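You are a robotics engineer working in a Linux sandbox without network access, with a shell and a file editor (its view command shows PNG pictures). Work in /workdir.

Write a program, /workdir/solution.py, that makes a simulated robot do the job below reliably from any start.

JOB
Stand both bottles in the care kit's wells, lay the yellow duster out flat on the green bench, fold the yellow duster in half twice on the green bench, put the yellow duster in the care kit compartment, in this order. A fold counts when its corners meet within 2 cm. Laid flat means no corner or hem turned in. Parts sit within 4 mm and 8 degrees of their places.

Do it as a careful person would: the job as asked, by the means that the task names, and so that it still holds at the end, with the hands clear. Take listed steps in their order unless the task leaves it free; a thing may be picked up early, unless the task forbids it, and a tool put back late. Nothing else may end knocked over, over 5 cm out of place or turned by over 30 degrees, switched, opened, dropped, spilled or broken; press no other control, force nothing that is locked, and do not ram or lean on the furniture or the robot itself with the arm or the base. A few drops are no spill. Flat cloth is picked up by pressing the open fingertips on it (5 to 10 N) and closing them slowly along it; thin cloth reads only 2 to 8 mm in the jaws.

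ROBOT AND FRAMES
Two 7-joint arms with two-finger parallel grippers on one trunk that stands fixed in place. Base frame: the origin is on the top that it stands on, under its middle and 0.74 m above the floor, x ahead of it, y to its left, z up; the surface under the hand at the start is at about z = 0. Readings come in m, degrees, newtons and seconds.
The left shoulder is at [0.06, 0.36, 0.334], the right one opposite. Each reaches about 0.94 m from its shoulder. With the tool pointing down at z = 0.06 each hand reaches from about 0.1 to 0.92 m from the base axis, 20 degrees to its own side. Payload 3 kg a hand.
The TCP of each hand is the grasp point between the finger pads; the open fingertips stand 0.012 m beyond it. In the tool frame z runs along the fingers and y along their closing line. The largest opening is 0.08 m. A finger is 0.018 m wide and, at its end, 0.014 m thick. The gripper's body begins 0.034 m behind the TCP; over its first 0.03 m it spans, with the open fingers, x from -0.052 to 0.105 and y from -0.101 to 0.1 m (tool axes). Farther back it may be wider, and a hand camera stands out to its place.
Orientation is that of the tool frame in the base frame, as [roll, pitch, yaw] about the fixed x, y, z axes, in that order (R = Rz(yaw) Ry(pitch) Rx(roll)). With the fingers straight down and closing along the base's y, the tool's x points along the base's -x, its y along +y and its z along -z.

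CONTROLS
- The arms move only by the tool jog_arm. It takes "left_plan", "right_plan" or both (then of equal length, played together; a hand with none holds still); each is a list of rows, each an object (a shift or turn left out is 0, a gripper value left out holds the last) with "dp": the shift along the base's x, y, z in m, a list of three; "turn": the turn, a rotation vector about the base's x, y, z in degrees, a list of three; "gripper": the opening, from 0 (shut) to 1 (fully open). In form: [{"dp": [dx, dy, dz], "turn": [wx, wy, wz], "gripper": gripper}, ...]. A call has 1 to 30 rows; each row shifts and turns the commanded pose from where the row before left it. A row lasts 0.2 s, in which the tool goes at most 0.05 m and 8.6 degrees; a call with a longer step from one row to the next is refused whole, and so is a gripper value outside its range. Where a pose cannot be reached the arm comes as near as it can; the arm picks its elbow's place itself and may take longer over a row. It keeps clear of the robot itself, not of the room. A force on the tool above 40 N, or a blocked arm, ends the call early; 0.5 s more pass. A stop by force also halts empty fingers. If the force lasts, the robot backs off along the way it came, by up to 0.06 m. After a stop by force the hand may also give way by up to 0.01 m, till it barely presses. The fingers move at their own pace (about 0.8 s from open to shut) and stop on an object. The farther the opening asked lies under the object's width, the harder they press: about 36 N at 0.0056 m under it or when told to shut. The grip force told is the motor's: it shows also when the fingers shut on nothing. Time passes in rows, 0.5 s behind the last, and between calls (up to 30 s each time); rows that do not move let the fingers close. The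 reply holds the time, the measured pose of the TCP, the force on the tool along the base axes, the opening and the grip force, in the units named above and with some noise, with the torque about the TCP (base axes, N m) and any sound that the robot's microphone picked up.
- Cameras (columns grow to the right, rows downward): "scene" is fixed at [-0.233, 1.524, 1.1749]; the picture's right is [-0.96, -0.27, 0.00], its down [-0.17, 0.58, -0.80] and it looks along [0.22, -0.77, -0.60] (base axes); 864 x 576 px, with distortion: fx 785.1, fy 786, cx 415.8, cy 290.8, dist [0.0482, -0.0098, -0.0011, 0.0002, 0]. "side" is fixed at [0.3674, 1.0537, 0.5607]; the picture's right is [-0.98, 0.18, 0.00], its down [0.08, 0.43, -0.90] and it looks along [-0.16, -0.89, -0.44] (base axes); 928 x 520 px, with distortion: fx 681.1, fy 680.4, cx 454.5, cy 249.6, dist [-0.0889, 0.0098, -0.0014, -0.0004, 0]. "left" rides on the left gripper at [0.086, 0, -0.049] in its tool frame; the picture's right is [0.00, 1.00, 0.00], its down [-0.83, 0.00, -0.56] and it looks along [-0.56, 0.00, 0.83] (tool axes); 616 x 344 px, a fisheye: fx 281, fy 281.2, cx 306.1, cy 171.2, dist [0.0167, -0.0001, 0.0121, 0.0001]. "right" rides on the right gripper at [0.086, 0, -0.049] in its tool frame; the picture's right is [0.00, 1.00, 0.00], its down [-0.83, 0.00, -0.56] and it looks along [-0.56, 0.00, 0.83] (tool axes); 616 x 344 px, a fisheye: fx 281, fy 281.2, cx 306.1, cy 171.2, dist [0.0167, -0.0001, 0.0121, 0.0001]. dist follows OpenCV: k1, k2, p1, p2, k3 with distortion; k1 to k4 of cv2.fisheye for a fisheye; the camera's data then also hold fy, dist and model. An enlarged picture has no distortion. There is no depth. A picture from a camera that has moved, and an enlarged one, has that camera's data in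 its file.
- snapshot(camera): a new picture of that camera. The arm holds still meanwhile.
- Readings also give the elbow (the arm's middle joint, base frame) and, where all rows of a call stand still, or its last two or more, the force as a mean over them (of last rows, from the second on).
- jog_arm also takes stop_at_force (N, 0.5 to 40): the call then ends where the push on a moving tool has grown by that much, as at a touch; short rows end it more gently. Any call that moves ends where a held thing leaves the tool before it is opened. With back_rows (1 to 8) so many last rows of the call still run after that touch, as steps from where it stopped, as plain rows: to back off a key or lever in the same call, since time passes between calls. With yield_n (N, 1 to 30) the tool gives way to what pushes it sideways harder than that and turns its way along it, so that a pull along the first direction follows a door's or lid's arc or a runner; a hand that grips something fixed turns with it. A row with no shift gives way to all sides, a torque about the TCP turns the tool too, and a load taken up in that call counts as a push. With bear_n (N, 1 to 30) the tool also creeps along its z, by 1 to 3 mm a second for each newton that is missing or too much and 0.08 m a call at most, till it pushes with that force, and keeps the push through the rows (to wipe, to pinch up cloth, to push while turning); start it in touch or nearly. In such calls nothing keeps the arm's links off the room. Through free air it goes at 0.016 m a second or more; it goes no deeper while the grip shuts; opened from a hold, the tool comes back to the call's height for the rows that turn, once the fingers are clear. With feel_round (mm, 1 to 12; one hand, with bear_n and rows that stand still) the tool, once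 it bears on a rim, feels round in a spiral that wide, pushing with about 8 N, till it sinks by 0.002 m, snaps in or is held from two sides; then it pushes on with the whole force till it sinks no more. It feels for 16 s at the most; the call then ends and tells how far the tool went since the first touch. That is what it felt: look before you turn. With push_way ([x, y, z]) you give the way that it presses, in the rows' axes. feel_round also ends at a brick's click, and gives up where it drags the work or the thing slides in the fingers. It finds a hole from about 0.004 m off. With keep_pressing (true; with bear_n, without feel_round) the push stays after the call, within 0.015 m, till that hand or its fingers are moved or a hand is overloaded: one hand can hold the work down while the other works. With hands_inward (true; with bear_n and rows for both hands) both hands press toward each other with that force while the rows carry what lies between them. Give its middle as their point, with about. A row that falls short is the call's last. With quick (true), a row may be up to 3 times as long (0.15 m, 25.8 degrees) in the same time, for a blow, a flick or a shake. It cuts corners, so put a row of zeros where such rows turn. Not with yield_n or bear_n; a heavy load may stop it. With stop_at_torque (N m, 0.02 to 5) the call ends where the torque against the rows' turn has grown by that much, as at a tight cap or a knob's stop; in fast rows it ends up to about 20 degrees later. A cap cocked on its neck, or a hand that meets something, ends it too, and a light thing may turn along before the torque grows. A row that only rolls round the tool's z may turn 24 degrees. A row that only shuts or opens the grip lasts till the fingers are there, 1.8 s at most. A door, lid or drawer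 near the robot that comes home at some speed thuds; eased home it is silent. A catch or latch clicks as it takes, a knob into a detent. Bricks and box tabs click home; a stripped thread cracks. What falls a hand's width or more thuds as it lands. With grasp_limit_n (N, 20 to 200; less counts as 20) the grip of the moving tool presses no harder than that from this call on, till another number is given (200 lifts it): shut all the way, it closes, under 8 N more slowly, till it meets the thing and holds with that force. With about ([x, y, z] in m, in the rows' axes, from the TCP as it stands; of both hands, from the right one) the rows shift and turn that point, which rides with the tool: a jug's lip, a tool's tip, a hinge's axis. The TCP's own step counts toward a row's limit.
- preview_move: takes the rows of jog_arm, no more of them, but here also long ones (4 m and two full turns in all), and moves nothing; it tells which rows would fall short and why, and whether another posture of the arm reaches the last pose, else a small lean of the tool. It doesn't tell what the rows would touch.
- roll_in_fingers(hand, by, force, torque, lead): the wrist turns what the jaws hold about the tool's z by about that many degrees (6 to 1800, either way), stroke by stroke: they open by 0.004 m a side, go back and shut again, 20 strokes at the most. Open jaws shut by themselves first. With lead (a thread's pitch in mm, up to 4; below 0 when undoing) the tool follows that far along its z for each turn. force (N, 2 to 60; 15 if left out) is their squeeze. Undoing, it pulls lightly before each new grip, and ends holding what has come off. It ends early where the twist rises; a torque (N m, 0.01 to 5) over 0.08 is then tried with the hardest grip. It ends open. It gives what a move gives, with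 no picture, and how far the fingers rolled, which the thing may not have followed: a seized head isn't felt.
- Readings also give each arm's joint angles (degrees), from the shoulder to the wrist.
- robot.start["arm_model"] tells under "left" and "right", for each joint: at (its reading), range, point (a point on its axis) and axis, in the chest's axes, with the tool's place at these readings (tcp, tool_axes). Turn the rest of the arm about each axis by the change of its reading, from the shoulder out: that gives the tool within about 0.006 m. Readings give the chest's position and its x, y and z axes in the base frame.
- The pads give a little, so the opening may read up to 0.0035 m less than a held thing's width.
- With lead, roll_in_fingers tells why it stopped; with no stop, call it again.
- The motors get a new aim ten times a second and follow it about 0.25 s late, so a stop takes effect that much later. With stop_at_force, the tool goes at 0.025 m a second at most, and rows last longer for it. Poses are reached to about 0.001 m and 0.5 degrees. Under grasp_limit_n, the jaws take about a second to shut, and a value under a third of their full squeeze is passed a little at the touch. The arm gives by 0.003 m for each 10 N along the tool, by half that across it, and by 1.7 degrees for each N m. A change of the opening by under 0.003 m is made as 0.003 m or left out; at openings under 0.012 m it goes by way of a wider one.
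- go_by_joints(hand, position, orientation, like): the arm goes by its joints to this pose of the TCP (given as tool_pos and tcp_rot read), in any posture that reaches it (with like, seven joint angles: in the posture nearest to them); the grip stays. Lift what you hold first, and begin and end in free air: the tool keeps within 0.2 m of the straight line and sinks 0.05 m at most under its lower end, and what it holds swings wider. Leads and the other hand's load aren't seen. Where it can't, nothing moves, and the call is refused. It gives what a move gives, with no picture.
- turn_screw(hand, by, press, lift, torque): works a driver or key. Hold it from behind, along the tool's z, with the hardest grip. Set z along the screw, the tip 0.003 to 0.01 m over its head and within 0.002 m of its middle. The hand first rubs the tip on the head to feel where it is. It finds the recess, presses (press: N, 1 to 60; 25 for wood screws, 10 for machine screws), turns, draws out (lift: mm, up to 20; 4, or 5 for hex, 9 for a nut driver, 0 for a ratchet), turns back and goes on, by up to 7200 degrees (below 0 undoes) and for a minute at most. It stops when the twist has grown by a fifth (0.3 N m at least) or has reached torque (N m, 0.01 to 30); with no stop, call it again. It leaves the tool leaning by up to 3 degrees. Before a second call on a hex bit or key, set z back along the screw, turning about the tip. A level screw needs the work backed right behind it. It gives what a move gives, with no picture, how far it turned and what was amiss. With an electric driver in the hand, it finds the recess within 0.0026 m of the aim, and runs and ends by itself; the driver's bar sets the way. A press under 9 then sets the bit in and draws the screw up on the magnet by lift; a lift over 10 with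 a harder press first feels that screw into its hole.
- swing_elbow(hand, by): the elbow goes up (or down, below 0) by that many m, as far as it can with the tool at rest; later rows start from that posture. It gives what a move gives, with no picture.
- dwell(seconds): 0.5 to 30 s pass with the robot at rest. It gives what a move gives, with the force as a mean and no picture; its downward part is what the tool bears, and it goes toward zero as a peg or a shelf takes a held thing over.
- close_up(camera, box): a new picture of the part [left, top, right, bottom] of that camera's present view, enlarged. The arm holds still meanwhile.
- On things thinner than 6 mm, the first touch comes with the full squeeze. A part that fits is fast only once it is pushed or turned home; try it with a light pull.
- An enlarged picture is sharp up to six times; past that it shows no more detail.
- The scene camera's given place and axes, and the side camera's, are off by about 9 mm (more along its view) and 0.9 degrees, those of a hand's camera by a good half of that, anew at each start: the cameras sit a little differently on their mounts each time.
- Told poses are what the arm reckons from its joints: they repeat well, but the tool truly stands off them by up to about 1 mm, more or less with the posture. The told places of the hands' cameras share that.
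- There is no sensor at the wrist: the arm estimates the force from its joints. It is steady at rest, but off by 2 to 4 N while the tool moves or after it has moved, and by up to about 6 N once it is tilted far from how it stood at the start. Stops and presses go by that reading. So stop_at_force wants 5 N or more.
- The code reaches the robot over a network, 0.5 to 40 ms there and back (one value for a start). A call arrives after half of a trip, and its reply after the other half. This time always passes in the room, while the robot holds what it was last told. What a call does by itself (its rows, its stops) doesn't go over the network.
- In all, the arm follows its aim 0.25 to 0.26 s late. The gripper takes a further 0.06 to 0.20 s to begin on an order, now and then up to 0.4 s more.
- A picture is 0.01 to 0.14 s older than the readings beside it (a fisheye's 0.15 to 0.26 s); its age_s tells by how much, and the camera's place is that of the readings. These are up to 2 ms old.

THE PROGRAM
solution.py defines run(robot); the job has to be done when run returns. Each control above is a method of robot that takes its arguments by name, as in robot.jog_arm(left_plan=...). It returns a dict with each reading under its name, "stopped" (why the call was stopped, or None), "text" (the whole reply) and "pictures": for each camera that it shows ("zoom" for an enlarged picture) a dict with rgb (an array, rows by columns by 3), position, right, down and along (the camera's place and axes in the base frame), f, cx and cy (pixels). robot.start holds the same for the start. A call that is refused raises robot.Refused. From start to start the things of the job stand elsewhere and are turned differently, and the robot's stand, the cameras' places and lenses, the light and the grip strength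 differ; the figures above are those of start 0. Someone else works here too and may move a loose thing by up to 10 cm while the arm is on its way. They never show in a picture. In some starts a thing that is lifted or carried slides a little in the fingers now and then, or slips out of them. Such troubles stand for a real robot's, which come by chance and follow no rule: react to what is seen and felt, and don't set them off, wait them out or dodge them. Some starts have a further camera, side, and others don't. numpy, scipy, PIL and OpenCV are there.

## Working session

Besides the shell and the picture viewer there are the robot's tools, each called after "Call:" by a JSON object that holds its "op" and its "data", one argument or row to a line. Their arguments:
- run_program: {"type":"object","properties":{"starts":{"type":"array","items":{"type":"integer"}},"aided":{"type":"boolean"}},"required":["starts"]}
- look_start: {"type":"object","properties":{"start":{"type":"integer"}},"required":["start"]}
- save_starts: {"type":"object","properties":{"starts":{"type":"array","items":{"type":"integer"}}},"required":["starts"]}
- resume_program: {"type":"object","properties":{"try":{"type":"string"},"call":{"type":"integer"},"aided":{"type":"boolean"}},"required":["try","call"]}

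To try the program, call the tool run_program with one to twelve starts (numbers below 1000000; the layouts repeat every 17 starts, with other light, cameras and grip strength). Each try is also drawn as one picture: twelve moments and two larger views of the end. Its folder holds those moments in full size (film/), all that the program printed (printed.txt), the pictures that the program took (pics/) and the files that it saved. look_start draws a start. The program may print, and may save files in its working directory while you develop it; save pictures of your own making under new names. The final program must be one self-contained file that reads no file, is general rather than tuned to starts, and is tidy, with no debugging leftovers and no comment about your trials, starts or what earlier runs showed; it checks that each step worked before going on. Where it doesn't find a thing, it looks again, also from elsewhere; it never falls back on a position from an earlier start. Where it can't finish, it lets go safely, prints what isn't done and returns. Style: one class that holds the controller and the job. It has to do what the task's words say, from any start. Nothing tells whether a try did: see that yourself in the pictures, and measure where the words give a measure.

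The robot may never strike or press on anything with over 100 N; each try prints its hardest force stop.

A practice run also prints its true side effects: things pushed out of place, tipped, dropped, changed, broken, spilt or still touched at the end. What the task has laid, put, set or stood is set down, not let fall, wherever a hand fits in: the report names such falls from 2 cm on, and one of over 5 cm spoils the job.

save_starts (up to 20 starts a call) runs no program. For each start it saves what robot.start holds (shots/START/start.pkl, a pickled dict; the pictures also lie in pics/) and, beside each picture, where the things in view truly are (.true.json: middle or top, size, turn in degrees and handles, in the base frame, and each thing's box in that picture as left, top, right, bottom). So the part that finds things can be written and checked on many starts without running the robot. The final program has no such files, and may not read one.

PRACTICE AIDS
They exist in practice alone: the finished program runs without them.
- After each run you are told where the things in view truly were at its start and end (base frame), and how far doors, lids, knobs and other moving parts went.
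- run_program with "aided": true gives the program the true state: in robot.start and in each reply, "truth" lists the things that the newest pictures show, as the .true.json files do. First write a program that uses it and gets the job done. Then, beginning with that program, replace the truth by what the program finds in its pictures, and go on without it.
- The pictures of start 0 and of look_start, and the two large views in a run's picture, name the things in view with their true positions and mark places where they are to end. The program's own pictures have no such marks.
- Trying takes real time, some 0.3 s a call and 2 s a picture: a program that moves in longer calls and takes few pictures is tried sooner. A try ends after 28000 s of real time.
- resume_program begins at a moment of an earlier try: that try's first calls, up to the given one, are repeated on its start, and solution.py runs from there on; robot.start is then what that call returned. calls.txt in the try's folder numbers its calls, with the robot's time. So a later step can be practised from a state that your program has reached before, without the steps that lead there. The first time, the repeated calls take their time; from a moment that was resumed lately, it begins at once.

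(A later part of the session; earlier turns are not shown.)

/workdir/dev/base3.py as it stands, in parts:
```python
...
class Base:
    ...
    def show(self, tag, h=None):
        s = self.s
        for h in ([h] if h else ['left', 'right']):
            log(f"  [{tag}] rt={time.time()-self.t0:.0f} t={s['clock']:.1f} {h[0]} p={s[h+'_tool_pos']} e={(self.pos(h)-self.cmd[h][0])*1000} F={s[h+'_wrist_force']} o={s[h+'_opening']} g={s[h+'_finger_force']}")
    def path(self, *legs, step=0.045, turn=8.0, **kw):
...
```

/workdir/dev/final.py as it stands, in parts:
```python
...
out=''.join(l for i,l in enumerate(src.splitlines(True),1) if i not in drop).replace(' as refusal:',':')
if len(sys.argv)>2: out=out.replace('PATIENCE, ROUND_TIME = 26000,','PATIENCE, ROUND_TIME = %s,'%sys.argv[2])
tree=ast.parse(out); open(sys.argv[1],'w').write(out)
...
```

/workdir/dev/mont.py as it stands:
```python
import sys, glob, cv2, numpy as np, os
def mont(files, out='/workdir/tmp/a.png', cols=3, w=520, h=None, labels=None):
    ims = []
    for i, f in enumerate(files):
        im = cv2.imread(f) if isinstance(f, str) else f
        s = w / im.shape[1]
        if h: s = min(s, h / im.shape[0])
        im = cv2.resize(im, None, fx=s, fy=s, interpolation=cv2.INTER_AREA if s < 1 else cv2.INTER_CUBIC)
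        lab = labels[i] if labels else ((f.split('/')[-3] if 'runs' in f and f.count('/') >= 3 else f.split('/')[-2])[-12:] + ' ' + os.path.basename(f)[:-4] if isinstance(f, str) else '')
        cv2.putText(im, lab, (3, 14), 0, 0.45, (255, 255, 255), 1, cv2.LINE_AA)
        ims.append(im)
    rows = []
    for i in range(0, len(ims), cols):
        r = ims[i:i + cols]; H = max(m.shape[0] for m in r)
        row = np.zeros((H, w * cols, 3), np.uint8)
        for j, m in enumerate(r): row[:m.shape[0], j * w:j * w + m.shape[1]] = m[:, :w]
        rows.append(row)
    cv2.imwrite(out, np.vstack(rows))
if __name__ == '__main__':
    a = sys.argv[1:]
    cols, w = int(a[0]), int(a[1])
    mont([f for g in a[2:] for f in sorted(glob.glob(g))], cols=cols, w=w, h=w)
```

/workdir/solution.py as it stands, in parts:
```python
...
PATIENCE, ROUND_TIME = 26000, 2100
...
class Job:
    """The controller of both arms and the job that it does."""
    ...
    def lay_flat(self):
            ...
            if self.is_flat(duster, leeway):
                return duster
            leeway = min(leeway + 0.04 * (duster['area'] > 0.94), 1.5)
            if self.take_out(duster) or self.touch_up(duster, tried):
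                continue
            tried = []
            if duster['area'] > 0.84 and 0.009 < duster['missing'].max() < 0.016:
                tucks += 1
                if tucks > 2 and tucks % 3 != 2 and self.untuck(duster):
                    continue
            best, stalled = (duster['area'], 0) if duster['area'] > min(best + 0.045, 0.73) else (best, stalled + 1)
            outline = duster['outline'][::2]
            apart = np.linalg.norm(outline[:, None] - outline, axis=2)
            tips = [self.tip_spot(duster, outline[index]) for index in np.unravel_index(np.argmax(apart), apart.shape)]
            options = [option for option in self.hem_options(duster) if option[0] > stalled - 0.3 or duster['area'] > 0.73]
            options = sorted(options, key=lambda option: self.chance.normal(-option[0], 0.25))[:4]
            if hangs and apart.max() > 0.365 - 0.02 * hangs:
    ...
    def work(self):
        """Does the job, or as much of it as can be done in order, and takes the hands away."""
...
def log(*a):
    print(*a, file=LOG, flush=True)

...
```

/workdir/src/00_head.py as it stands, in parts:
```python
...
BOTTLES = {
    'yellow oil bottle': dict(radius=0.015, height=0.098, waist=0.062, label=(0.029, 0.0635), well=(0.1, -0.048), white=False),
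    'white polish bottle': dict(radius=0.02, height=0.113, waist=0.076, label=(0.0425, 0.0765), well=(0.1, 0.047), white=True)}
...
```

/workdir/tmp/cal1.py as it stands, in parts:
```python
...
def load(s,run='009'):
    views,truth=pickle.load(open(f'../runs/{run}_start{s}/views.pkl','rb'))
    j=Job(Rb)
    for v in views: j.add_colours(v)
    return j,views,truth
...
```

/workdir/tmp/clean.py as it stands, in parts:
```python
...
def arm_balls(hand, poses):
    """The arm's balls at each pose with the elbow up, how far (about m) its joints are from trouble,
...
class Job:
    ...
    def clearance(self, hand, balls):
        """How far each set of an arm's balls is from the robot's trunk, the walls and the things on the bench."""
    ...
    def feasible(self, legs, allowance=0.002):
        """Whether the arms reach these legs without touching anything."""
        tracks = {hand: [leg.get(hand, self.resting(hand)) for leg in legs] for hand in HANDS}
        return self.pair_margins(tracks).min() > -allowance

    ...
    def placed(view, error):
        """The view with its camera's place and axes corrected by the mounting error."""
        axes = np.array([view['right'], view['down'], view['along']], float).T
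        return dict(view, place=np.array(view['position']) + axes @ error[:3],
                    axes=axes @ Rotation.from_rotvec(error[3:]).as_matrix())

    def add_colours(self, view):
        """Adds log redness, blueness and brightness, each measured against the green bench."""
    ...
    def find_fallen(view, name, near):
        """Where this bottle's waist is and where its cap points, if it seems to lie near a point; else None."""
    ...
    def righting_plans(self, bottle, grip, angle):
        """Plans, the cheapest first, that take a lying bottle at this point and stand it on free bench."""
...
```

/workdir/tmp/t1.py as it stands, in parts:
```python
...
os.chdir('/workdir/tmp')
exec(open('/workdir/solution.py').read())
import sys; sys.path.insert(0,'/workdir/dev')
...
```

View /workdir/tmp/a.png

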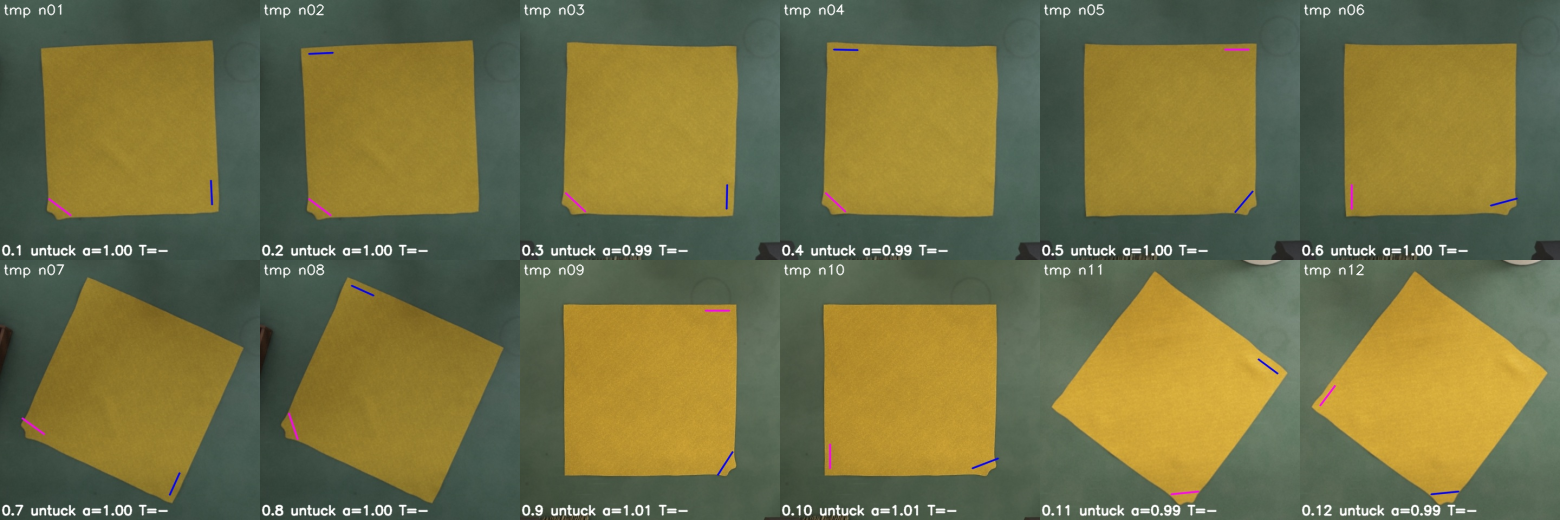

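```bash
cd /workdir; mkdir -p final; python3 dev/final.py final/solution.py; python3 - <<'E'
s=open('/workdir/final/solution.py').read()
s=s.replace('PATIENCE, ROUND_TIME = 26000,','PATIENCE, ROUND_TIME = 1300,').replace('if tucks > 2 and tucks % 3 != 2 and','if tucks % 3 and')
s+='''

class HardStop(BaseException): pass
class Timed:
    def __init__(self, robot): self.r, self.start, self.Refused, self.t0 = robot, robot.start, robot.Refused, time.monotonic()
    def __getattr__(self, name):
        if time.monotonic() - self.t0 > 1560: raise HardStop('smoke test cut off')
        return getattr(self.r, name)
LOG = open('log.txt', 'w')
def traced(name, show):
    f = getattr(Job, name)
    def g(self, *a):
        r = f(self, *a); print(round(time.monotonic() - self.began), name, show(a, r), file=LOG, flush=True); return r
    setattr(Job, name, g)
traced('see_duster', lambda a, r: (round(r['area'], 2), np.round(r['missing'] * 1000).tolist()))
for n in ('untuck', 'corner_gap', 'put_away', 'stow_bottle', 'fold_once', 'fold_again', 'turn_out'): traced(n, lambda a, r: r)
def run(robot):
    Job(Timed(robot)).work()
    raise HardStop('smoke test ended')
'''
open('/workdir/solution.py','w').write(s)
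E
python3 -c "import ast;ast.parse(open('/workdir/solution.py').read())"; grep -n "^PATIENCE\|tucks % 3" solution.py final/solution.py
```

```text
2014 lines; over 120: 53 max 132
solution.py:67:PATIENCE, ROUND_TIME = 1300, 2100
solution.py:1644:                if tucks % 3 and self.untuck(duster):
final/solution.py:67:PATIENCE, ROUND_TIME = 26000, 2100
final/solution.py:1644:                if tucks > 2 and tucks % 3 != 2 and self.untuck(duster):
```

Call:
{"op": "run_program", "data": {
  "starts": [530,533,534,535,537,538,539,541,542,543],
  "aided": true
}}

```text
start 530: the program crashed; ended at 398 s after 198 calls; force stops 2, the hardest at 40 N; side effects: none; picture: runs/095_start530/film.png
truly, at the start (base frame, m): wooden care kit middle [0.281, -0.355, 0.015], turned -6.0 degrees; white polish bottle middle [0.605, -0.42, 0.057], turned -164.0 degrees; yellow oil bottle middle [0.355, -0.187, 0.049], turned -78.0 degrees; yellow duster middle [0.335, 0.238, 0.024], its own corners [[0.282, 0.247, 0.001], [0.31, 0.166, 0.001], [0.289, 0.232, 0.035], [0.322, 0.34, 0.001]], 16% lying open; green bench top [0.338, -0.09, 0.0], turned 90.0 degrees; hand brush middle [0.67, -0.11, 0.039], turned -86.0 degrees; small enamel tin middle [0.675, 0.3, 0.036], turned -120.0 degrees; wood stain tin middle [0.66, 0.41, 0.059], turned -80.0 degrees
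truly, at the end (base frame, m): wooden care kit middle [0.279, -0.353, 0.015], turned -6.0 degrees; white polish bottle middle [0.385, -0.316, 0.062], turned -75.0 degrees; yellow oil bottle middle [0.374, -0.412, 0.054], turned -73.0 degrees; yellow duster middle [0.425, 0.041, 0.008], its own corners [[0.428, 0.169, 0.005], [0.363, -0.061, 0.018], [0.397, 0.081, 0.01], [0.482, 0.196, 0.011]], 33% lying open; green bench top [0.338, -0.09, 0.0], turned 90.0 degrees; care kit compartment top [0.247, -0.35, 0.005], turned -6.0 degrees; wood stain tin middle [0.66, 0.41, 0.059], turned -80.0 degrees; small enamel tin middle [0.675, 0.3, 0.036], turned -120.0 degrees; hand brush middle [0.67, -0.11, 0.039], turned -86.0 degrees
beginning anew: the duster does not lie flat
stopped: the duster is not folded and put away
not done: lay the duster flat, fold it twice and put it in the compartment; see that the bottles still stand in their wells
Traceback (most recent call last):
  File "solution.py", line 2033, in run
    raise HardStop('smoke test ended')
<run_path>.HardStop: smoke test ended

start 533: the program crashed; ended at 424 s after 242 calls; force stops 2, the hardest at 40 N; side effects: none; picture: runs/095_start533/film.png
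truly, at the start (base frame, m): wooden care kit middle [0.294, -0.37, 0.015], turned 178.0 degrees; white polish bottle middle [0.477, -0.383, 0.057], turned -143.0 degrees; yellow oil bottle middle [0.582, -0.387, 0.049], turned -68.0 degrees; yellow duster middle [0.418, 0.183, 0.023], its own corners [[0.384, 0.175, 0.001], [0.431, 0.101, 0.001], [0.401, 0.158, 0.001], [0.364, 0.277, 0.001]], 17% lying open; green bench top [0.337, -0.09, 0.0], turned 90.0 degrees; care kit compartment top [0.325, -0.371, 0.005], turned 178.0 degrees; hand brush middle [0.67, -0.11, 0.039], turned -86.0 degrees; small enamel tin middle [0.675, 0.3, 0.036], turned -120.0 degrees; wood stain tin middle [0.66, 0.41, 0.059], turned -80.0 degrees
truly, at the end (base frame, m): wooden care kit middle [0.294, -0.37, 0.015], turned 178.0 degrees; white polish bottle middle [0.192, -0.414, 0.062], turned 168.0 degrees; yellow oil bottle middle [0.196, -0.318, 0.054], turned -98.0 degrees; yellow duster middle [0.335, 0.026, 0.001], its own corners [[0.205, -0.129, 0.001], [0.487, -0.136, 0.002], [0.493, 0.178, 0.001], [0.178, 0.175, 0.001]], 92% lying open; green bench top [0.337, -0.09, 0.0], turned 90.0 degrees; care kit compartment top [0.325, -0.371, 0.005], turned 178.0 degrees; wood stain tin middle [0.66, 0.41, 0.059], turned -80.0 degrees; small enamel tin middle [0.675, 0.3, 0.036], turned -120.0 degrees; hand brush middle [0.67, -0.11, 0.039], turned -86.0 degrees
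beginning anew: the duster does not lie flat
stopped: the duster is not folded and put away
not done: lay the duster flat, fold it twice and put it in the compartment; see that the bottles still stand in their wells
Traceback (most recent call last):
  File "solution.py", line 2033, in run
    raise HardStop('smoke test ended')
<run_path>.HardStop: smoke test ended

start 534: the program crashed; ended at 436 s after 245 calls; force stops 1, the hardest at 40 N; side effects: none; picture: runs/095_start534/film.png
truly, at the start (base frame, m): wooden care kit middle [0.307, -0.325, 0.015], turned -65.0 degrees; white polish bottle middle [0.577, -0.214, 0.057], turned -163.0 degrees; yellow oil bottle middle [0.573, -0.353, 0.049], turned 171.0 degrees; yellow duster middle [0.334, 0.277, 0.019], its own corners [[0.307, 0.281, 0.001], [0.352, 0.203, 0.001], [0.302, 0.258, 0.003], [0.289, 0.374, 0.008]], 16% lying open; green bench top [0.338, 0.01, 0.0], turned 90.0 degrees; care kit compartment top [0.294, -0.296, 0.005], turned -65.0 degrees; hand brush middle [0.67, -0.01, 0.039], turned -86.0 degrees; small enamel tin middle [0.675, 0.4, 0.036], turned -120.0 degrees; wood stain tin middle [0.66, 0.51, 0.059], turned -80.0 degrees
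truly, at the end (base frame, m): wooden care kit middle [0.306, -0.326, 0.015], turned -66.0 degrees; white polish bottle middle [0.391, -0.398, 0.062], turned -164.0 degrees; yellow oil bottle middle [0.303, -0.437, 0.054], turned -140.0 degrees; yellow duster middle [0.365, 0.095, 0.001], its own corners [[0.522, 0.249, 0.001], [0.229, 0.258, 0.001], [0.208, -0.055, 0.002], [0.515, -0.066, 0.016]], 97% lying open; green bench top [0.338, 0.01, 0.0], turned 90.0 degrees; care kit compartment top [0.293, -0.296, 0.005], turned -66.0 degrees; small enamel tin middle [0.675, 0.4, 0.036], turned -120.0 degrees; wood stain tin middle [0.66, 0.51, 0.059], turned -80.0 degrees; hand brush middle [0.67, -0.01, 0.039], turned -86.0 degrees
beginning anew: the duster does not lie flat
stopped: the duster is not folded and put away
not done: lay the duster flat, fold it twice and put it in the compartment; see that the bottles still stand in their wells
Traceback (most recent call last):
  File "solution.py", line 2033, in run
    raise HardStop('smoke test ended')
<run_path>.HardStop: smoke test ended

start 535: the program crashed; ended at 392 s after 213 calls; force stops 3, the hardest at 40 N; side effects: none; picture: runs/095_start535/film.png
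truly, at the start (base frame, m): wooden care kit middle [0.303, -0.425, 0.015], turned 30.0 degrees; white polish bottle middle [0.646, -0.447, 0.057], turned -132.0 degrees; yellow oil bottle middle [0.576, -0.248, 0.049], turned 68.0 degrees; yellow duster middle [0.407, 0.247, 0.021], its own corners [[0.348, 0.268, 0.004], [0.374, 0.178, 0.001], [0.377, 0.252, 0.054], [0.409, 0.375, 0.013]], 18% lying open; green bench top [0.338, -0.09, 0.0], turned 90.0 degrees; care kit compartment top [0.275, -0.441, 0.005], turned 30.0 degrees; hand brush middle [0.67, -0.11, 0.039], turned -86.0 degrees; small enamel tin middle [0.675, 0.3, 0.036], turned -120.0 degrees
truly, at the end (base frame, m): wooden care kit middle [0.298, -0.423, 0.015], turned 30.0 degrees; white polish bottle middle [0.359, -0.331, 0.062], turned -156.0 degrees; yellow oil bottle middle [0.408, -0.415, 0.054], turned 69.0 degrees; yellow duster middle [0.371, -0.023, 0.013], its own corners [[0.441, 0.099, 0.003], [0.367, 0.06, 0.003], [0.46, -0.122, 0.001], [0.407, -0.066, 0.001]], 25% lying open; green bench top [0.338, -0.09, 0.0], turned 90.0 degrees; care kit compartment top [0.271, -0.44, 0.005], turned 30.0 degrees; wood stain tin middle [0.66, 0.41, 0.059], turned -80.0 degrees; small enamel tin middle [0.675, 0.3, 0.036], turned -120.0 degrees; hand brush middle [0.67, -0.11, 0.039], turned -86.0 degrees
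beginning anew: the duster does not lie flat
stopped: the duster is not folded and put away
not done: lay the duster flat, fold it twice and put it in the compartment; see that the bottles still stand in their wells
Traceback (most recent call last):
  File "solution.py", line 2033, in run
    raise HardStop('smoke test ended')
<run_path>.HardStop: smoke test ended

start 537: the program crashed; ended at 507 s after 279 calls; force stops 0; side effects: none; picture: runs/095_start537/film.png
truly, at the start (base frame, m): wooden care kit middle [0.299, -0.427, 0.015], turned -75.0 degrees; white polish bottle middle [0.504, -0.403, 0.057], turned -179.0 degrees; yellow oil bottle middle [0.506, -0.312, 0.049], turned -148.0 degrees; yellow duster middle [0.4, 0.224, 0.022], its own corners [[0.344, 0.224, 0.001], [0.368, 0.142, 0.001], [0.357, 0.199, 0.032], [0.413, 0.356, 0.004]], 18% lying open; green bench top [0.338, -0.09, 0.0], turned 90.0 degrees; care kit compartment top [0.29, -0.396, 0.005], turned -75.0 degrees; hand brush middle [0.67, -0.11, 0.039], turned -86.0 degrees; small enamel tin middle [0.675, 0.3, 0.036], turned -120.0 degrees; wood stain tin middle [0.66, 0.41, 0.059], turned -80.0 degrees
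truly, at the end (base frame, m): wooden care kit middle [0.298, -0.428, 0.015], turned -74.0 degrees; white polish bottle middle [0.37, -0.511, 0.062], turned -179.0 degrees; yellow oil bottle middle [0.28, -0.536, 0.054], turned -158.0 degrees; yellow duster middle [0.299, -0.406, 0.01], its own corners [[0.362, -0.317, 0.006], [0.372, -0.332, 0.008], [0.333, -0.302, 0.006], [0.332, -0.306, 0.008]], 28% lying open; green bench top [0.338, -0.09, 0.0], turned 90.0 degrees; care kit compartment top [0.289, -0.397, 0.005], turned -74.0 degrees; wood stain tin middle [0.66, 0.41, 0.059], turned -80.0 degrees; small enamel tin middle [0.675, 0.3, 0.036], turned -120.0 degrees; hand brush middle [0.67, -0.11, 0.039], turned -86.0 degrees
stopped: the duster is in the compartment, but its corners are not seen to meet within 2 cm
not done: lay the duster flat, fold it twice and put it in the compartment; see that the bottles still stand in their wells
Traceback (most recent call last):
  File "solution.py", line 2033, in run
    raise HardStop('smoke test ended')
<run_path>.HardStop: smoke test ended

start 538: the program crashed; ended at 402 s after 212 calls; force stops 0; side effects: none; picture: runs/095_start538/film.png
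truly, at the start (base frame, m): wooden care kit middle [0.335, -0.44, 0.015], turned 150.0 degrees; white polish bottle middle [0.419, -0.225, 0.057], turned -113.0 degrees; yellow oil bottle middle [0.553, -0.401, 0.049], turned 34.0 degrees; yellow duster middle [0.374, 0.257, 0.019], its own corners [[0.324, 0.234, 0.001], [0.4, 0.189, 0.001], [0.341, 0.219, 0.003], [0.35, 0.347, 0.001]], 17% lying open; green bench top [0.288, -0.04, 0.0], turned 90.0 degrees; care kit compartment top [0.363, -0.456, 0.005], turned 150.0 degrees; hand brush middle [0.62, -0.06, 0.039], turned -86.0 degrees; small enamel tin middle [0.625, 0.35, 0.036], turned -120.0 degrees; wood stain tin middle [0.61, 0.46, 0.059], turned -80.0 degrees
truly, at the end (base frame, m): wooden care kit middle [0.335, -0.44, 0.015], turned 150.0 degrees; white polish bottle middle [0.225, -0.43, 0.062], turned -143.0 degrees; yellow oil bottle middle [0.272, -0.348, 0.054], turned -15.0 degrees; yellow duster middle [0.358, -0.077, 0.014], its own corners [[0.379, -0.088, 0.001], [0.411, -0.086, 0.041], [0.257, -0.075, 0.021], [0.436, -0.093, 0.031]], 25% lying open; green bench top [0.288, -0.04, 0.0], turned 90.0 degrees; care kit compartment top [0.363, -0.456, 0.005], turned 150.0 degrees; wood stain tin middle [0.61, 0.46, 0.059], turned -80.0 degrees; small enamel tin middle [0.625, 0.35, 0.036], turned -120.0 degrees; hand brush middle [0.62, -0.06, 0.039], turned -86.0 degrees
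beginning anew: the duster does not lie flat
stopped: the duster is not folded and put away
not done: lay the duster flat, fold it twice and put it in the compartment; see that the bottles still stand in their wells
Traceback (most recent call last):
  File "solution.py", line 2033, in run
    raise HardStop('smoke test ended')
<run_path>.HardStop: smoke test ended

start 539: the program crashed; ended at 349 s after 170 calls; force stops 0; side effects: none; picture: runs/095_start539/film.png
truly, at the start (base frame, m): wooden care kit middle [0.292, -0.364, 0.015], turned -88.0 degrees; white polish bottle middle [0.462, -0.155, 0.057], turned -144.0 degrees; yellow oil bottle middle [0.579, -0.22, 0.049], turned 4.0 degrees; yellow duster middle [0.296, 0.315, 0.022], its own corners [[0.253, 0.305, 0.001], [0.312, 0.226, 0.001], [0.258, 0.309, 0.01], [0.248, 0.397, 0.001]], 16% lying open; green bench top [0.338, 0.01, 0.0], turned 90.0 degrees; care kit compartment top [0.291, -0.332, 0.005], turned -88.0 degrees; small enamel tin middle [0.675, 0.4, 0.036], turned -120.0 degrees; hand brush middle [0.67, -0.01, 0.039], turned -86.0 degrees; wood stain tin middle [0.66, 0.51, 0.059], turned -80.0 degrees
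truly, at the end (base frame, m): wooden care kit middle [0.29, -0.367, 0.015], turned -88.0 degrees; white polish bottle middle [0.34, -0.467, 0.062], turned -144.0 degrees; yellow oil bottle middle [0.245, -0.468, 0.054], turned 94.0 degrees; yellow duster middle [0.407, 0.024, 0.011], its own corners [[0.399, 0.205, 0.006], [0.403, 0.092, 0.025], [0.383, -0.074, 0.025], [0.41, 0.101, 0.032]], 28% lying open; green bench top [0.338, 0.01, 0.0], turned 90.0 degrees; care kit compartment top [0.289, -0.335, 0.005], turned -88.0 degrees; small enamel tin middle [0.675, 0.4, 0.036], turned -120.0 degrees; wood stain tin middle [0.66, 0.51, 0.059], turned -80.0 degrees; hand brush middle [0.67, -0.01, 0.039], turned -86.0 degrees
beginning anew: the duster does not lie flat
stopped: the duster is not folded and put away
not done: lay the duster flat, fold it twice and put it in the compartment; see that the bottles still stand in their wells
Traceback (most recent call last):
  File "solution.py", line 2033, in run
    raise HardStop('smoke test ended')
<run_path>.HardStop: smoke test ended

start 541: the program crashed; ended at 462 s after 261 calls; force stops 0; side effects: none; picture: runs/095_start541/film.png
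truly, at the start (base frame, m): wooden care kit middle [0.315, -0.371, 0.015], turned 115.0 degrees; white polish bottle middle [0.415, -0.06, 0.057], turned 42.0 degrees; yellow oil bottle middle [0.618, -0.33, 0.049], turned -114.0 degrees; yellow duster middle [0.42, 0.364, 0.02], its own corners [[0.37, 0.372, 0.001], [0.397, 0.276, 0.001], [0.383, 0.342, 0.005], [0.456, 0.484, 0.003]], 19% lying open; green bench top [0.338, 0.01, 0.0], turned 90.0 degrees; care kit compartment top [0.328, -0.4, 0.005], turned 115.0 degrees; hand brush middle [0.67, -0.01, 0.039], turned -86.0 degrees; small enamel tin middle [0.675, 0.4, 0.036], turned -120.0 degrees; wood stain tin middle [0.66, 0.51, 0.059], turned -80.0 degrees
truly, at the end (base frame, m): wooden care kit middle [0.315, -0.371, 0.015], turned 115.0 degrees; white polish bottle middle [0.229, -0.301, 0.062], turned 44.0 degrees; yellow oil bottle middle [0.315, -0.26, 0.054], turned -144.0 degrees; yellow duster middle [0.369, 0.016, 0.001], its own corners [[0.208, -0.106, 0.001], [0.229, 0.157, 0.001], [0.527, 0.167, 0.001], [0.518, -0.144, 0.005]], 96% lying open; green bench top [0.338, 0.01, 0.0], turned 90.0 degrees; care kit compartment top [0.328, -0.4, 0.005], turned 115.0 degrees; small enamel tin middle [0.675, 0.4, 0.036], turned -120.0 degrees; wood stain tin middle [0.66, 0.51, 0.059], turned -80.0 degrees; hand brush middle [0.67, -0.01, 0.039], turned -86.0 degrees
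beginning anew: the duster does not lie flat
stopped: the duster is not folded and put away
not done: lay the duster flat, fold it twice and put it in the compartment; see that the bottles still stand in their wells
Traceback (most recent call last):
  File "solution.py", line 2033, in run
    raise HardStop('smoke test ended')
<run_path>.HardStop: smoke test ended

start 542: the program crashed; ended at 80 s after 70 calls; force stops 0; side effects: none; picture: runs/095_start542/film.png
truly, at the start (base frame, m): wooden care kit middle [0.435, -0.181, 0.015], turned -95.0 degrees; white polish bottle middle [0.501, -0.388, 0.057], turned -178.0 degrees; yellow oil bottle middle [0.265, -0.373, 0.049], turned -103.0 degrees; yellow duster middle [0.431, 0.346, 0.022], its own corners [[0.403, 0.313, 0.001], [0.473, 0.254, 0.001], [0.405, 0.3, 0.001], [0.42, 0.479, 0.001]], 19% lying open; green bench top [0.337, 0.01, 0.0], turned 90.0 degrees; care kit compartment top [0.437, -0.149, 0.005], turned -95.0 degrees; hand brush middle [0.67, -0.01, 0.039], turned -86.0 degrees; small enamel tin middle [0.675, 0.4, 0.036], turned -120.0 degrees; wood stain tin middle [0.66, 0.51, 0.059], turned -80.0 degrees
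truly, at the end (base frame, m): wooden care kit middle [0.435, -0.18, 0.015], turned -95.0 degrees; white polish bottle middle [0.501, -0.388, 0.057], turned -178.0 degrees; yellow oil bottle middle [0.316, -0.367, 0.015], turned 172.0 degrees; yellow duster middle [0.431, 0.346, 0.022], its own corners [[0.403, 0.313, 0.001], [0.473, 0.254, 0.001], [0.405, 0.3, 0.001], [0.42, 0.479, 0.001]], 19% lying open; green bench top [0.337, 0.01, 0.0], turned 90.0 degrees; care kit compartment top [0.438, -0.148, 0.005], turned -95.0 degrees; small enamel tin middle [0.675, 0.4, 0.036], turned -120.0 degrees; wood stain tin middle [0.66, 0.51, 0.059], turned -80.0 degrees; hand brush middle [0.67, -0.01, 0.039], turned -86.0 degrees
stopped: the yellow oil bottle is not to be seen standing
not done: stand the yellow oil bottle in its well; stand the white polish bottle in its well; lay the duster flat, fold it twice and put it in the compartment; see that the bottles still stand in their wells
Traceback (most recent call last):
  File "solution.py", line 2033, in run
    raise HardStop('smoke test ended')
<run_path>.HardStop: smoke test ended

start 543: the program crashed; ended at 508 s after 268 calls; force stops 3, the hardest at 40 N; side effects: none; picture: runs/095_start543/film.png
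truly, at the start (base frame, m): wooden care kit middle [0.282, -0.379, 0.015], turned 58.0 degrees; white polish bottle middle [0.628, -0.385, 0.057], turned -96.0 degrees; yellow oil bottle middle [0.525, -0.326, 0.049], turned -88.0 degrees; yellow duster middle [0.341, 0.317, 0.021], its own corners [[0.307, 0.291, 0.002], [0.353, 0.254, 0.001], [0.306, 0.282, 0.001], [0.326, 0.421, 0.001]], 16% lying open; green bench top [0.338, 0.01, 0.0], turned 90.0 degrees; care kit compartment top [0.265, -0.406, 0.005], turned 58.0 degrees; small enamel tin middle [0.675, 0.4, 0.036], turned -120.0 degrees; hand brush middle [0.67, -0.01, 0.039], turned -86.0 degrees; wood stain tin middle [0.66, 0.51, 0.059], turned -80.0 degrees
truly, at the end (base frame, m): wooden care kit middle [0.279, -0.381, 0.015], turned 57.0 degrees; white polish bottle middle [0.294, -0.27, 0.062], turned -116.0 degrees; yellow oil bottle middle [0.373, -0.323, 0.054], turned -90.0 degrees; yellow duster middle [0.527, -0.425, 0.007], its own corners [[0.628, -0.417, 0.001], [0.635, -0.439, 0.001], [0.624, -0.449, 0.002], [0.621, -0.447, 0.013]], 26% lying open; green bench top [0.338, 0.01, 0.0], turned 90.0 degrees; care kit compartment top [0.261, -0.407, 0.005], turned 57.0 degrees; small enamel tin middle [0.675, 0.4, 0.036], turned -120.0 degrees; wood stain tin middle [0.66, 0.51, 0.059], turned -80.0 degrees
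Traceback (most recent call last):
  File "solution.py", line 2032, in run
    Job(Timed(robot)).work()
    ~~~~~~~~~~~~~~~~~~~~~~^^
  File "solution.py", line 2004, in work
    steps[0][0](*steps[0][1])
    ~~~~~~~~~~~^^^^^^^^^^^^^^
  File "solution.py", line 1985, in stow_duster
    gap = self.fold_and_put_away()
  File "solution.py", line 1978, in fold_and_put_away
    return self.put_away(packet, closed)
           ~~~~~~~~~~~~~^^^^^^^^^^^^^^^^
  File "solution.py", line 2027, in g
    r = f(self, *a); print(round(time.monotonic() - self.began), name, show(a, r), file=LOG, flush=True); return r
  File "solution.py", line 1954, in put_away
    packet = self.see_duster()
  File "solution.py", line 2027, in g
    r = f(self, *a); print(round(time.monotonic() - self.began), name, show(a, r), file=LOG, flush=True); return r
  File "solution.py", line 1193, in see_duster
    view = self.look_at(hand, raised(target, 0.0), 0.46 + 0.03 * min(attempt, 2), 0, 310 + 16 * min(attempt, 2))
  File "solution.py", line 995, in look_at
    self.travel({hand: poses[np.argmin(cost)]})
    ~~~~~~~~~~~^^^^^^^^^^^^^^^^^^^^^^^^^^^^^^^^
  File "solution.py", line 538, in travel
    if self.shift(goals):
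       ~~~~~~~~~~^^^^^^^
  File "solution.py", line 544, in shift
    return self.move({hand: pose for hand, pose in poses.items() if not np.allclose(pose, self.aim[hand], atol=1e-3)})
           ~~~~~~~~~^^^^^^^^^^^^^^^^^^^^^^^^^^^^^^^^^^^^^^^^^^^^^^^^^^^^^^^^^^^^^^^^^^^^^^^^^^^^^^^^^^^^^^^^^^^^^^^^^^
  File "solution.py", line 352, in move
    if self.play(part, options):
       ~~~~~~~~~^^^^^^^^^^^^^^^
  File "solution.py", line 373, in play
    self.state = self.robot.jog_arm(**plans, **options)
                 ^^^^^^^^^^^^^^^^^^
  File "solution.py", line 2021, in __getattr__
    if time.monotonic() - self.t0 > 1560: raise HardStop('smoke test cut off')
                                          ^^^^^^^^^^^^^^^^^^^^^^^^^^^^^^^^^^^^
<run_path>.HardStop: smoke test cut off
```

```bash
cd /workdir; cp final/solution.py solution.py; grep -n "^PATIENCE" solution.py; for d in runs/095_start*; do echo "${d: -3}: $(grep -a -B1 -A2 untuck $d/log.txt | tr '\n' ';' | sed 's/see_duster//g; s/\.0//g' | cut -c1-420) || $(grep -a -E 'corner_gap|put_away|fold_' $d/log.txt | cut -c1-24 | tr '\n' ';')"; done
```

```text
67:PATIENCE, ROUND_TIME = 26000, 2100
530:  || 
533:  || 
534:  || 
535:  || 
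537:  || 1145 fold_once [6.123234;1165 corner_gap 0.003959;1169 corner_gap 0.007571;1339 fold_again [0.70710;1502 corner_gap 0.052335;1502 put_away 0.05233561;
538:  || 
539:  || 
541: 951  (0.85, [8, 8, 15, 4]);1105 untuck True;1116  (0.92, [3, 6, 7, 4]);1137 turn_out None;--;1176  (0.96, [1, 6, 5, 11]);1282 untuck True;1293  (0.91, [2, 3, 3, 1]); || 
542:  || 
543:  || 1284 fold_once [6.123234;1304 corner_gap 0.003959;1310 corner_gap 0.008072;1484 fold_again [0.70710;1506 corner_gap 0.030124;
```

```bash
cd /workdir; awk '{printf "%s:%s ", $1, $4}' runs/095_start542/calls.txt | cut -c1-1200; echo; ls runs/095_start542/pics/*.png | tail -14 > tmp/f.txt; python3 dev/mont.py 5 300 $(cat tmp/f.txt) >/dev/null; cat > tmp/r2.py <<'E'
from PIL import Image
import sys,os,json,pickle,numpy as np
sys.path.insert(0,'/workdir/final'); import solution as S; from solution import *
class R: Refused=Exception; start=pickle.load(open('/workdir/shots/15/start.pkl','rb'))
j=Job(R); d=pickle.load(open('/workdir/runs/094_start525/n01.pkl','rb')); j.kit,j.walls,j.room=d['kit'],d['walls'],d['room'].astype(np.float32)
j.bottles={'white polish bottle':(np.array([0.501,-0.388]),0.0)}
for f in open('/workdir/tmp/f.txt').read().split()[-11:]:
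    m=json.load(open(f.replace('.png','.json'))); v=Job.placed(dict(m,rgb=np.array(Image.open(f).convert('RGB')),hand='right'),np.zeros(6)); j.add_colours(v); v['hidden']=np.zeros(v['bench'].shape,bool)
    print(f[-14:],np.round(v['place'],2),j.find_fallen(v,'yellow oil bottle',np.array([0.29,-0.37])))
for g,a in (((0.303,-0.365),172),((0.329,-0.369),-8)):
    c,i,legs=j.righting_plans(BOTTLES['yellow oil bottle'],np.array(g),a)[0]; h=list(legs[0])[0]; T=np.array([l[h] for l in legs])
    b,sl,_=arm_balls(h,T); print(round(c,1),h,T[[0,-1]].round(2),sl.round(3),j.clearance(h,b).round(3))
E
timeout 40 python3 tmp/r2.py
```

```text
1:jog_arm 2:close_up 3:close_up 4:jog_arm 5:close_up 6:close_up 7:jog_arm 8:close_up 9:close_up 10:jog_arm 11:close_up 12:close_up 13:go_by_joints 14:go_by_joints 15:close_up 16:jog_arm 17:jog_arm 18:jog_arm 19:jog_arm 20:go_by_joints 21:jog_arm 22:close_up 23:go_by_joints 24:close_up 25:go_by_joints 26:jog_arm 27:preview_move 28:jog_arm 29:jog_arm 30:jog_arm 31:jog_arm 32:jog_arm 33:go_by_joints 34:jog_arm 35:close_up 36:go_by_joints 37:close_up 38:go_by_joints 39:close_up 40:go_by_joints 41:close_up 42:go_by_joints 43:close_up 44:go_by_joints 45:close_up 46:go_by_joints 47:close_up 48:go_by_joints 49:close_up 50:go_by_joints 51:close_up 52:go_by_joints 53:close_up 54:go_by_joints 55:close_up 56:go_by_joints 57:close_up 58:go_by_joints 59:close_up 60:go_by_joints 61:close_up 62:go_by_joints 63:close_up 64:go_by_joints 65:close_up 66:go_by_joints 67:close_up 68:go_by_joints 69:close_up 70:go_by_joints 

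s/057_zoom.png [ 0.31 -0.36  0.32] (array([ 0.314, -0.35 ]), 84)
s/060_zoom.png [ 0.32 -0.36  0.38] (array([ 0.312, -0.352]), 81)
s/062_zoom.png [ 0.31 -0.36  0.32] (array([ 0.314, -0.352]), 84)
s/064_zoom.png [ 0.31 -0.36  0.38] (array([ 0.312, -0.352]), 84)
s/067_zoom.png [ 0.31 -0.36  0.32] (array([ 0.314, -0.352]), 84)
s/069_zoom.png [ 0.31 -0.36  0.38] (array([ 0.312, -0.352]), 81)
s/071_zoom.png [ 0.31 -0.37  0.32] (array([ 0.314, -0.352]), 81)
s/074_zoom.png [ 0.31 -0.36  0.38] (array([ 0.312, -0.354]), 81)
s/076_zoom.png [ 0.31 -0.37  0.32] (array([ 0.314, -0.352]), 84)
s/078_zoom.png [ 0.31 -0.36  0.38] (array([ 0.312, -0.352]), 81)
s/081_zoom.png [ 0.31 -0.36  0.32] (array([ 0.314, -0.35 ]), 81)
62.7 left [[ 3.0e-01 -3.6e-01  2.0e-02 -8.0e+00 -1.5e+01  0.0e+00  5.0e-02]
 [ 3.0e-01 -3.6e-01  7.0e-02  5.2e+01  7.5e+01  0.0e+00  5.0e-02]] [ 0.013  0.022 -0.003 -0.006  0.011  0.04   0.043  0.036] [ 0.023  0.02   0.044  0.058  0.082  0.107  0.103 -0.002]
26.6 right [[ 3.30e-01 -3.70e-01  2.00e-02  1.72e+02 -3.00e+01  0.00e+00  5.00e-02]
 [ 6.00e-01 -4.80e-01  7.00e-02  8.20e+01  6.00e+01  0.00e+00  5.00e-02]] [0.032 0.036 0.049 0.036 0.028 0.068 0.108 0.1  ] [ 0.001  0.08   0.082  0.08   0.068  0.062 -0.008 -0.01 ]
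```

View /workdir/tmp/a.png

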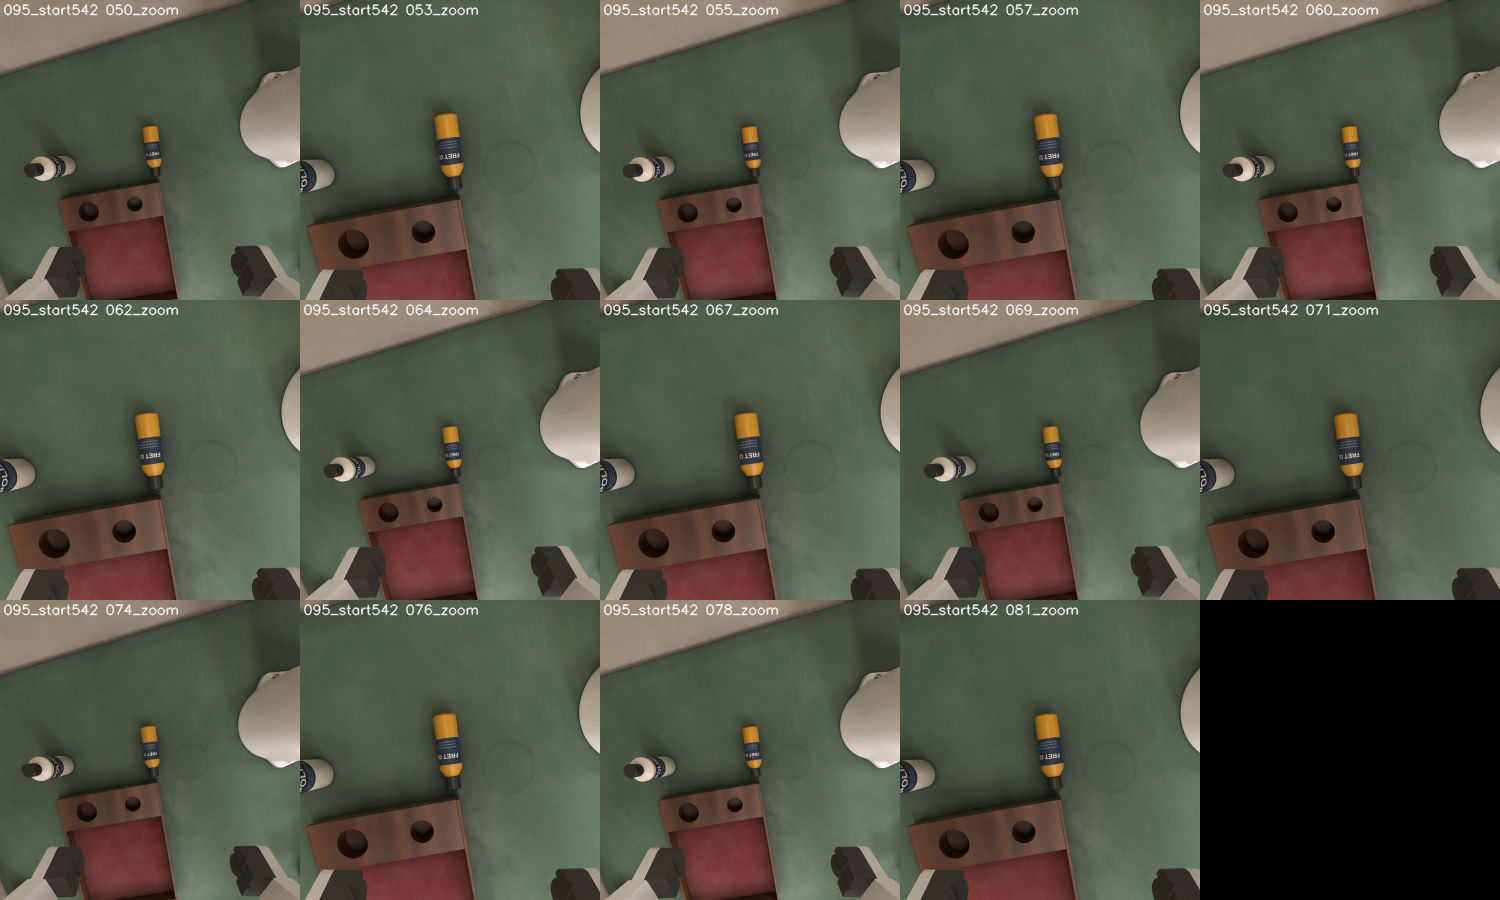

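```bash
cd /workdir; cat > tmp/r3.py <<'E'
import sys,pickle,numpy as np
sys.path.insert(0,'/workdir/final'); from solution import *
class R: Refused=Exception; start=pickle.load(open('/workdir/shots/15/start.pkl','rb'))
j=Job(R); d=pickle.load(open('/workdir/runs/094_start525/n01.pkl','rb')); j.kit,j.walls,j.room=d['kit'],d['walls'],d['room'].astype(np.float32)
j.bottles={'white polish bottle':(np.array([0.501,-0.388]),0.0)}
for c,i,legs in j.righting_plans(BOTTLES['yellow oil bottle'],np.array((0.314,-0.352)),82)[:5]:
    h=list(legs[0])[0]; T=np.array([l[h] for l in legs]); b,sl,_=arm_balls(h,T)
    print(round(c,1),h,T[[0,-1]][:,:5].round(2).tolist(),sl.round(3),j.clearance(h,b).round(3),j.feasible(legs,0.004))
E
timeout 30 python3 tmp/r3.py; sed -n 15,33p runs/095_start542/calls.txt | tr '\n' ';'
```

```text
36.7 right [[0.31, -0.35, 0.02, 82.0, 30.0], [0.6, -0.3, 0.07, 82.0, -60.0]] [ 0.021 -0.019  0.005  0.043  0.054  0.078  0.092  0.081] [ 0.005  0.036  0.06   0.088  0.08   0.046  0.008 -0.018] False
74.0 left [[0.31, -0.35, 0.02, -98.0, -30.0], [0.3, -0.36, 0.07, 82.0, 60.0]] [ 0.003  0.023  0.05  -0.01  -0.013  0.051  0.021 -0.011] [-0.018  0.064  0.042  0.062  0.062  0.093  0.062  0.02 ] False
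93.9 right [[0.31, -0.35, 0.02, 82.0, 30.0], [0.36, -0.36, 0.07, 142.0, -60.0]] [ 0.021 -0.019 -0.051 -0.038  0.017  0.074  0.058  0.046] [ 0.005  0.036  0.004  0.017  0.072  0.039  0.032 -0.03 ] False
99.8 right [[0.31, -0.35, 0.02, -98.0, -0.0], [0.36, -0.36, 0.07, 52.0, 90.0]] [-0.047 -0.062 -0.021  0.071  0.146  0.118  0.103  0.125] [ 0.001 -0.007  0.034  0.081  0.091  0.077  0.059 -0.021] False
105.6 right [[0.31, -0.35, 0.02, -98.0, -0.0], [0.3, -0.36, 0.07, 22.0, 90.0]] [-0.047 -0.062 -0.038  0.034  0.112  0.121  0.098  0.125] [ 0.001 -0.007  0.017  0.058  0.076  0.088  0.052 -0.016] False
15 17.5 s close_up;16 18.9 s jog_arm;17 20.6 s jog_arm;18 24.1 s jog_arm;19 25.8 s jog_arm;20 27.3 s go_by_joints;21 28.4 s jog_arm;22 28.5 s close_up;23 30.4 s go_by_joints;24 30.4 s close_up;25 33.4 s go_by_joints;26 34.6 s jog_arm;27 34.6 s preview_move;28 36.1 s jog_arm;29 37.6 s jog_arm;30 39.2 s jog_arm;31 40.9 s jog_arm;32 41.6 s jog_arm;33 42.9 s go_by_joints;
```

```bash
cd /workdir; python3 dev/final.py solution.py; cmp solution.py final/solution.py && echo same; grep -n -E "\blog\(|note|open\(|truth|pickle|HardStop|Spy" solution.py | grep -v "np\.log" | head; grep -n "^PATIENCE\|print(" solution.py; python3 - <<'E'
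import ast,builtins,re,sys,glob
sys.path.insert(0,'/workdir'); import solution
src=open('/workdir/solution.py').read(); t=ast.parse(src)
known=set(dir(solution))|set(dir(builtins))|{n.id for n in ast.walk(t) if isinstance(n,ast.Name) and isinstance(n.ctx,ast.Store)}|{n.arg for n in ast.walk(t) if isinstance(n,ast.arg)}|{n.name for n in ast.walk(t) if isinstance(n,(ast.FunctionDef,ast.ExceptHandler))}
print('undefined',{n.id for n in ast.walk(t) if isinstance(n,ast.Name)}-known)
print('missing attrs',{a for a in re.findall(r'self\.(\w+)',src) if not hasattr(solution.Job,a) and not re.search(r'self\.%s\b[^\n]*='%a,src)})
for f in sorted(glob.glob('/workdir/runs/094_start*/log.txt')):
    s=open(f,errors='ignore').read(); b=s.split('RES note 1 ')[0]; print(f[-11:-8],'bottle slips',b.count('left the tool'),'fallen',len(re.findall(r'RES fallen 0\.[2-9]',b)),'cloth left tool',s.count('left the tool')-b.count('left the tool'))
E
tail -8 solution.py
```

```text
2014 lines; over 120: 53 max 132
same
67:PATIENCE, ROUND_TIME = 26000, 2100
1987:                print('beginning anew:', trouble)
2007:            print('stopped:', trouble)
2008:            print('not done:', '; '.join(step[2] for step in steps))
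undefined set()
missing attrs set()
510 bottle slips 0 fallen 0 cloth left tool 3
511 bottle slips 0 fallen 0 cloth left tool 0
512 bottle slips 0 fallen 0 cloth left tool 2
514 bottle slips 0 fallen 0 cloth left tool 2
515 bottle slips 0 fallen 0 cloth left tool 2
517 bottle slips 0 fallen 0 cloth left tool 2
518 bottle slips 0 fallen 0 cloth left tool 1
519 bottle slips 0 fallen 0 cloth left tool 1
521 bottle slips 0 fallen 0 cloth left tool 2
523 bottle slips 0 fallen 0 cloth left tool 2
525 bottle slips 0 fallen 0 cloth left tool 1
526 bottle slips 0 fallen 0 cloth left tool 1
            print('stopped:', trouble)
            print('not done:', '; '.join(step[2] for step in steps))
        self.drop_cloth()
        self.travel({})


def run(robot):
    Job(robot).work()
```

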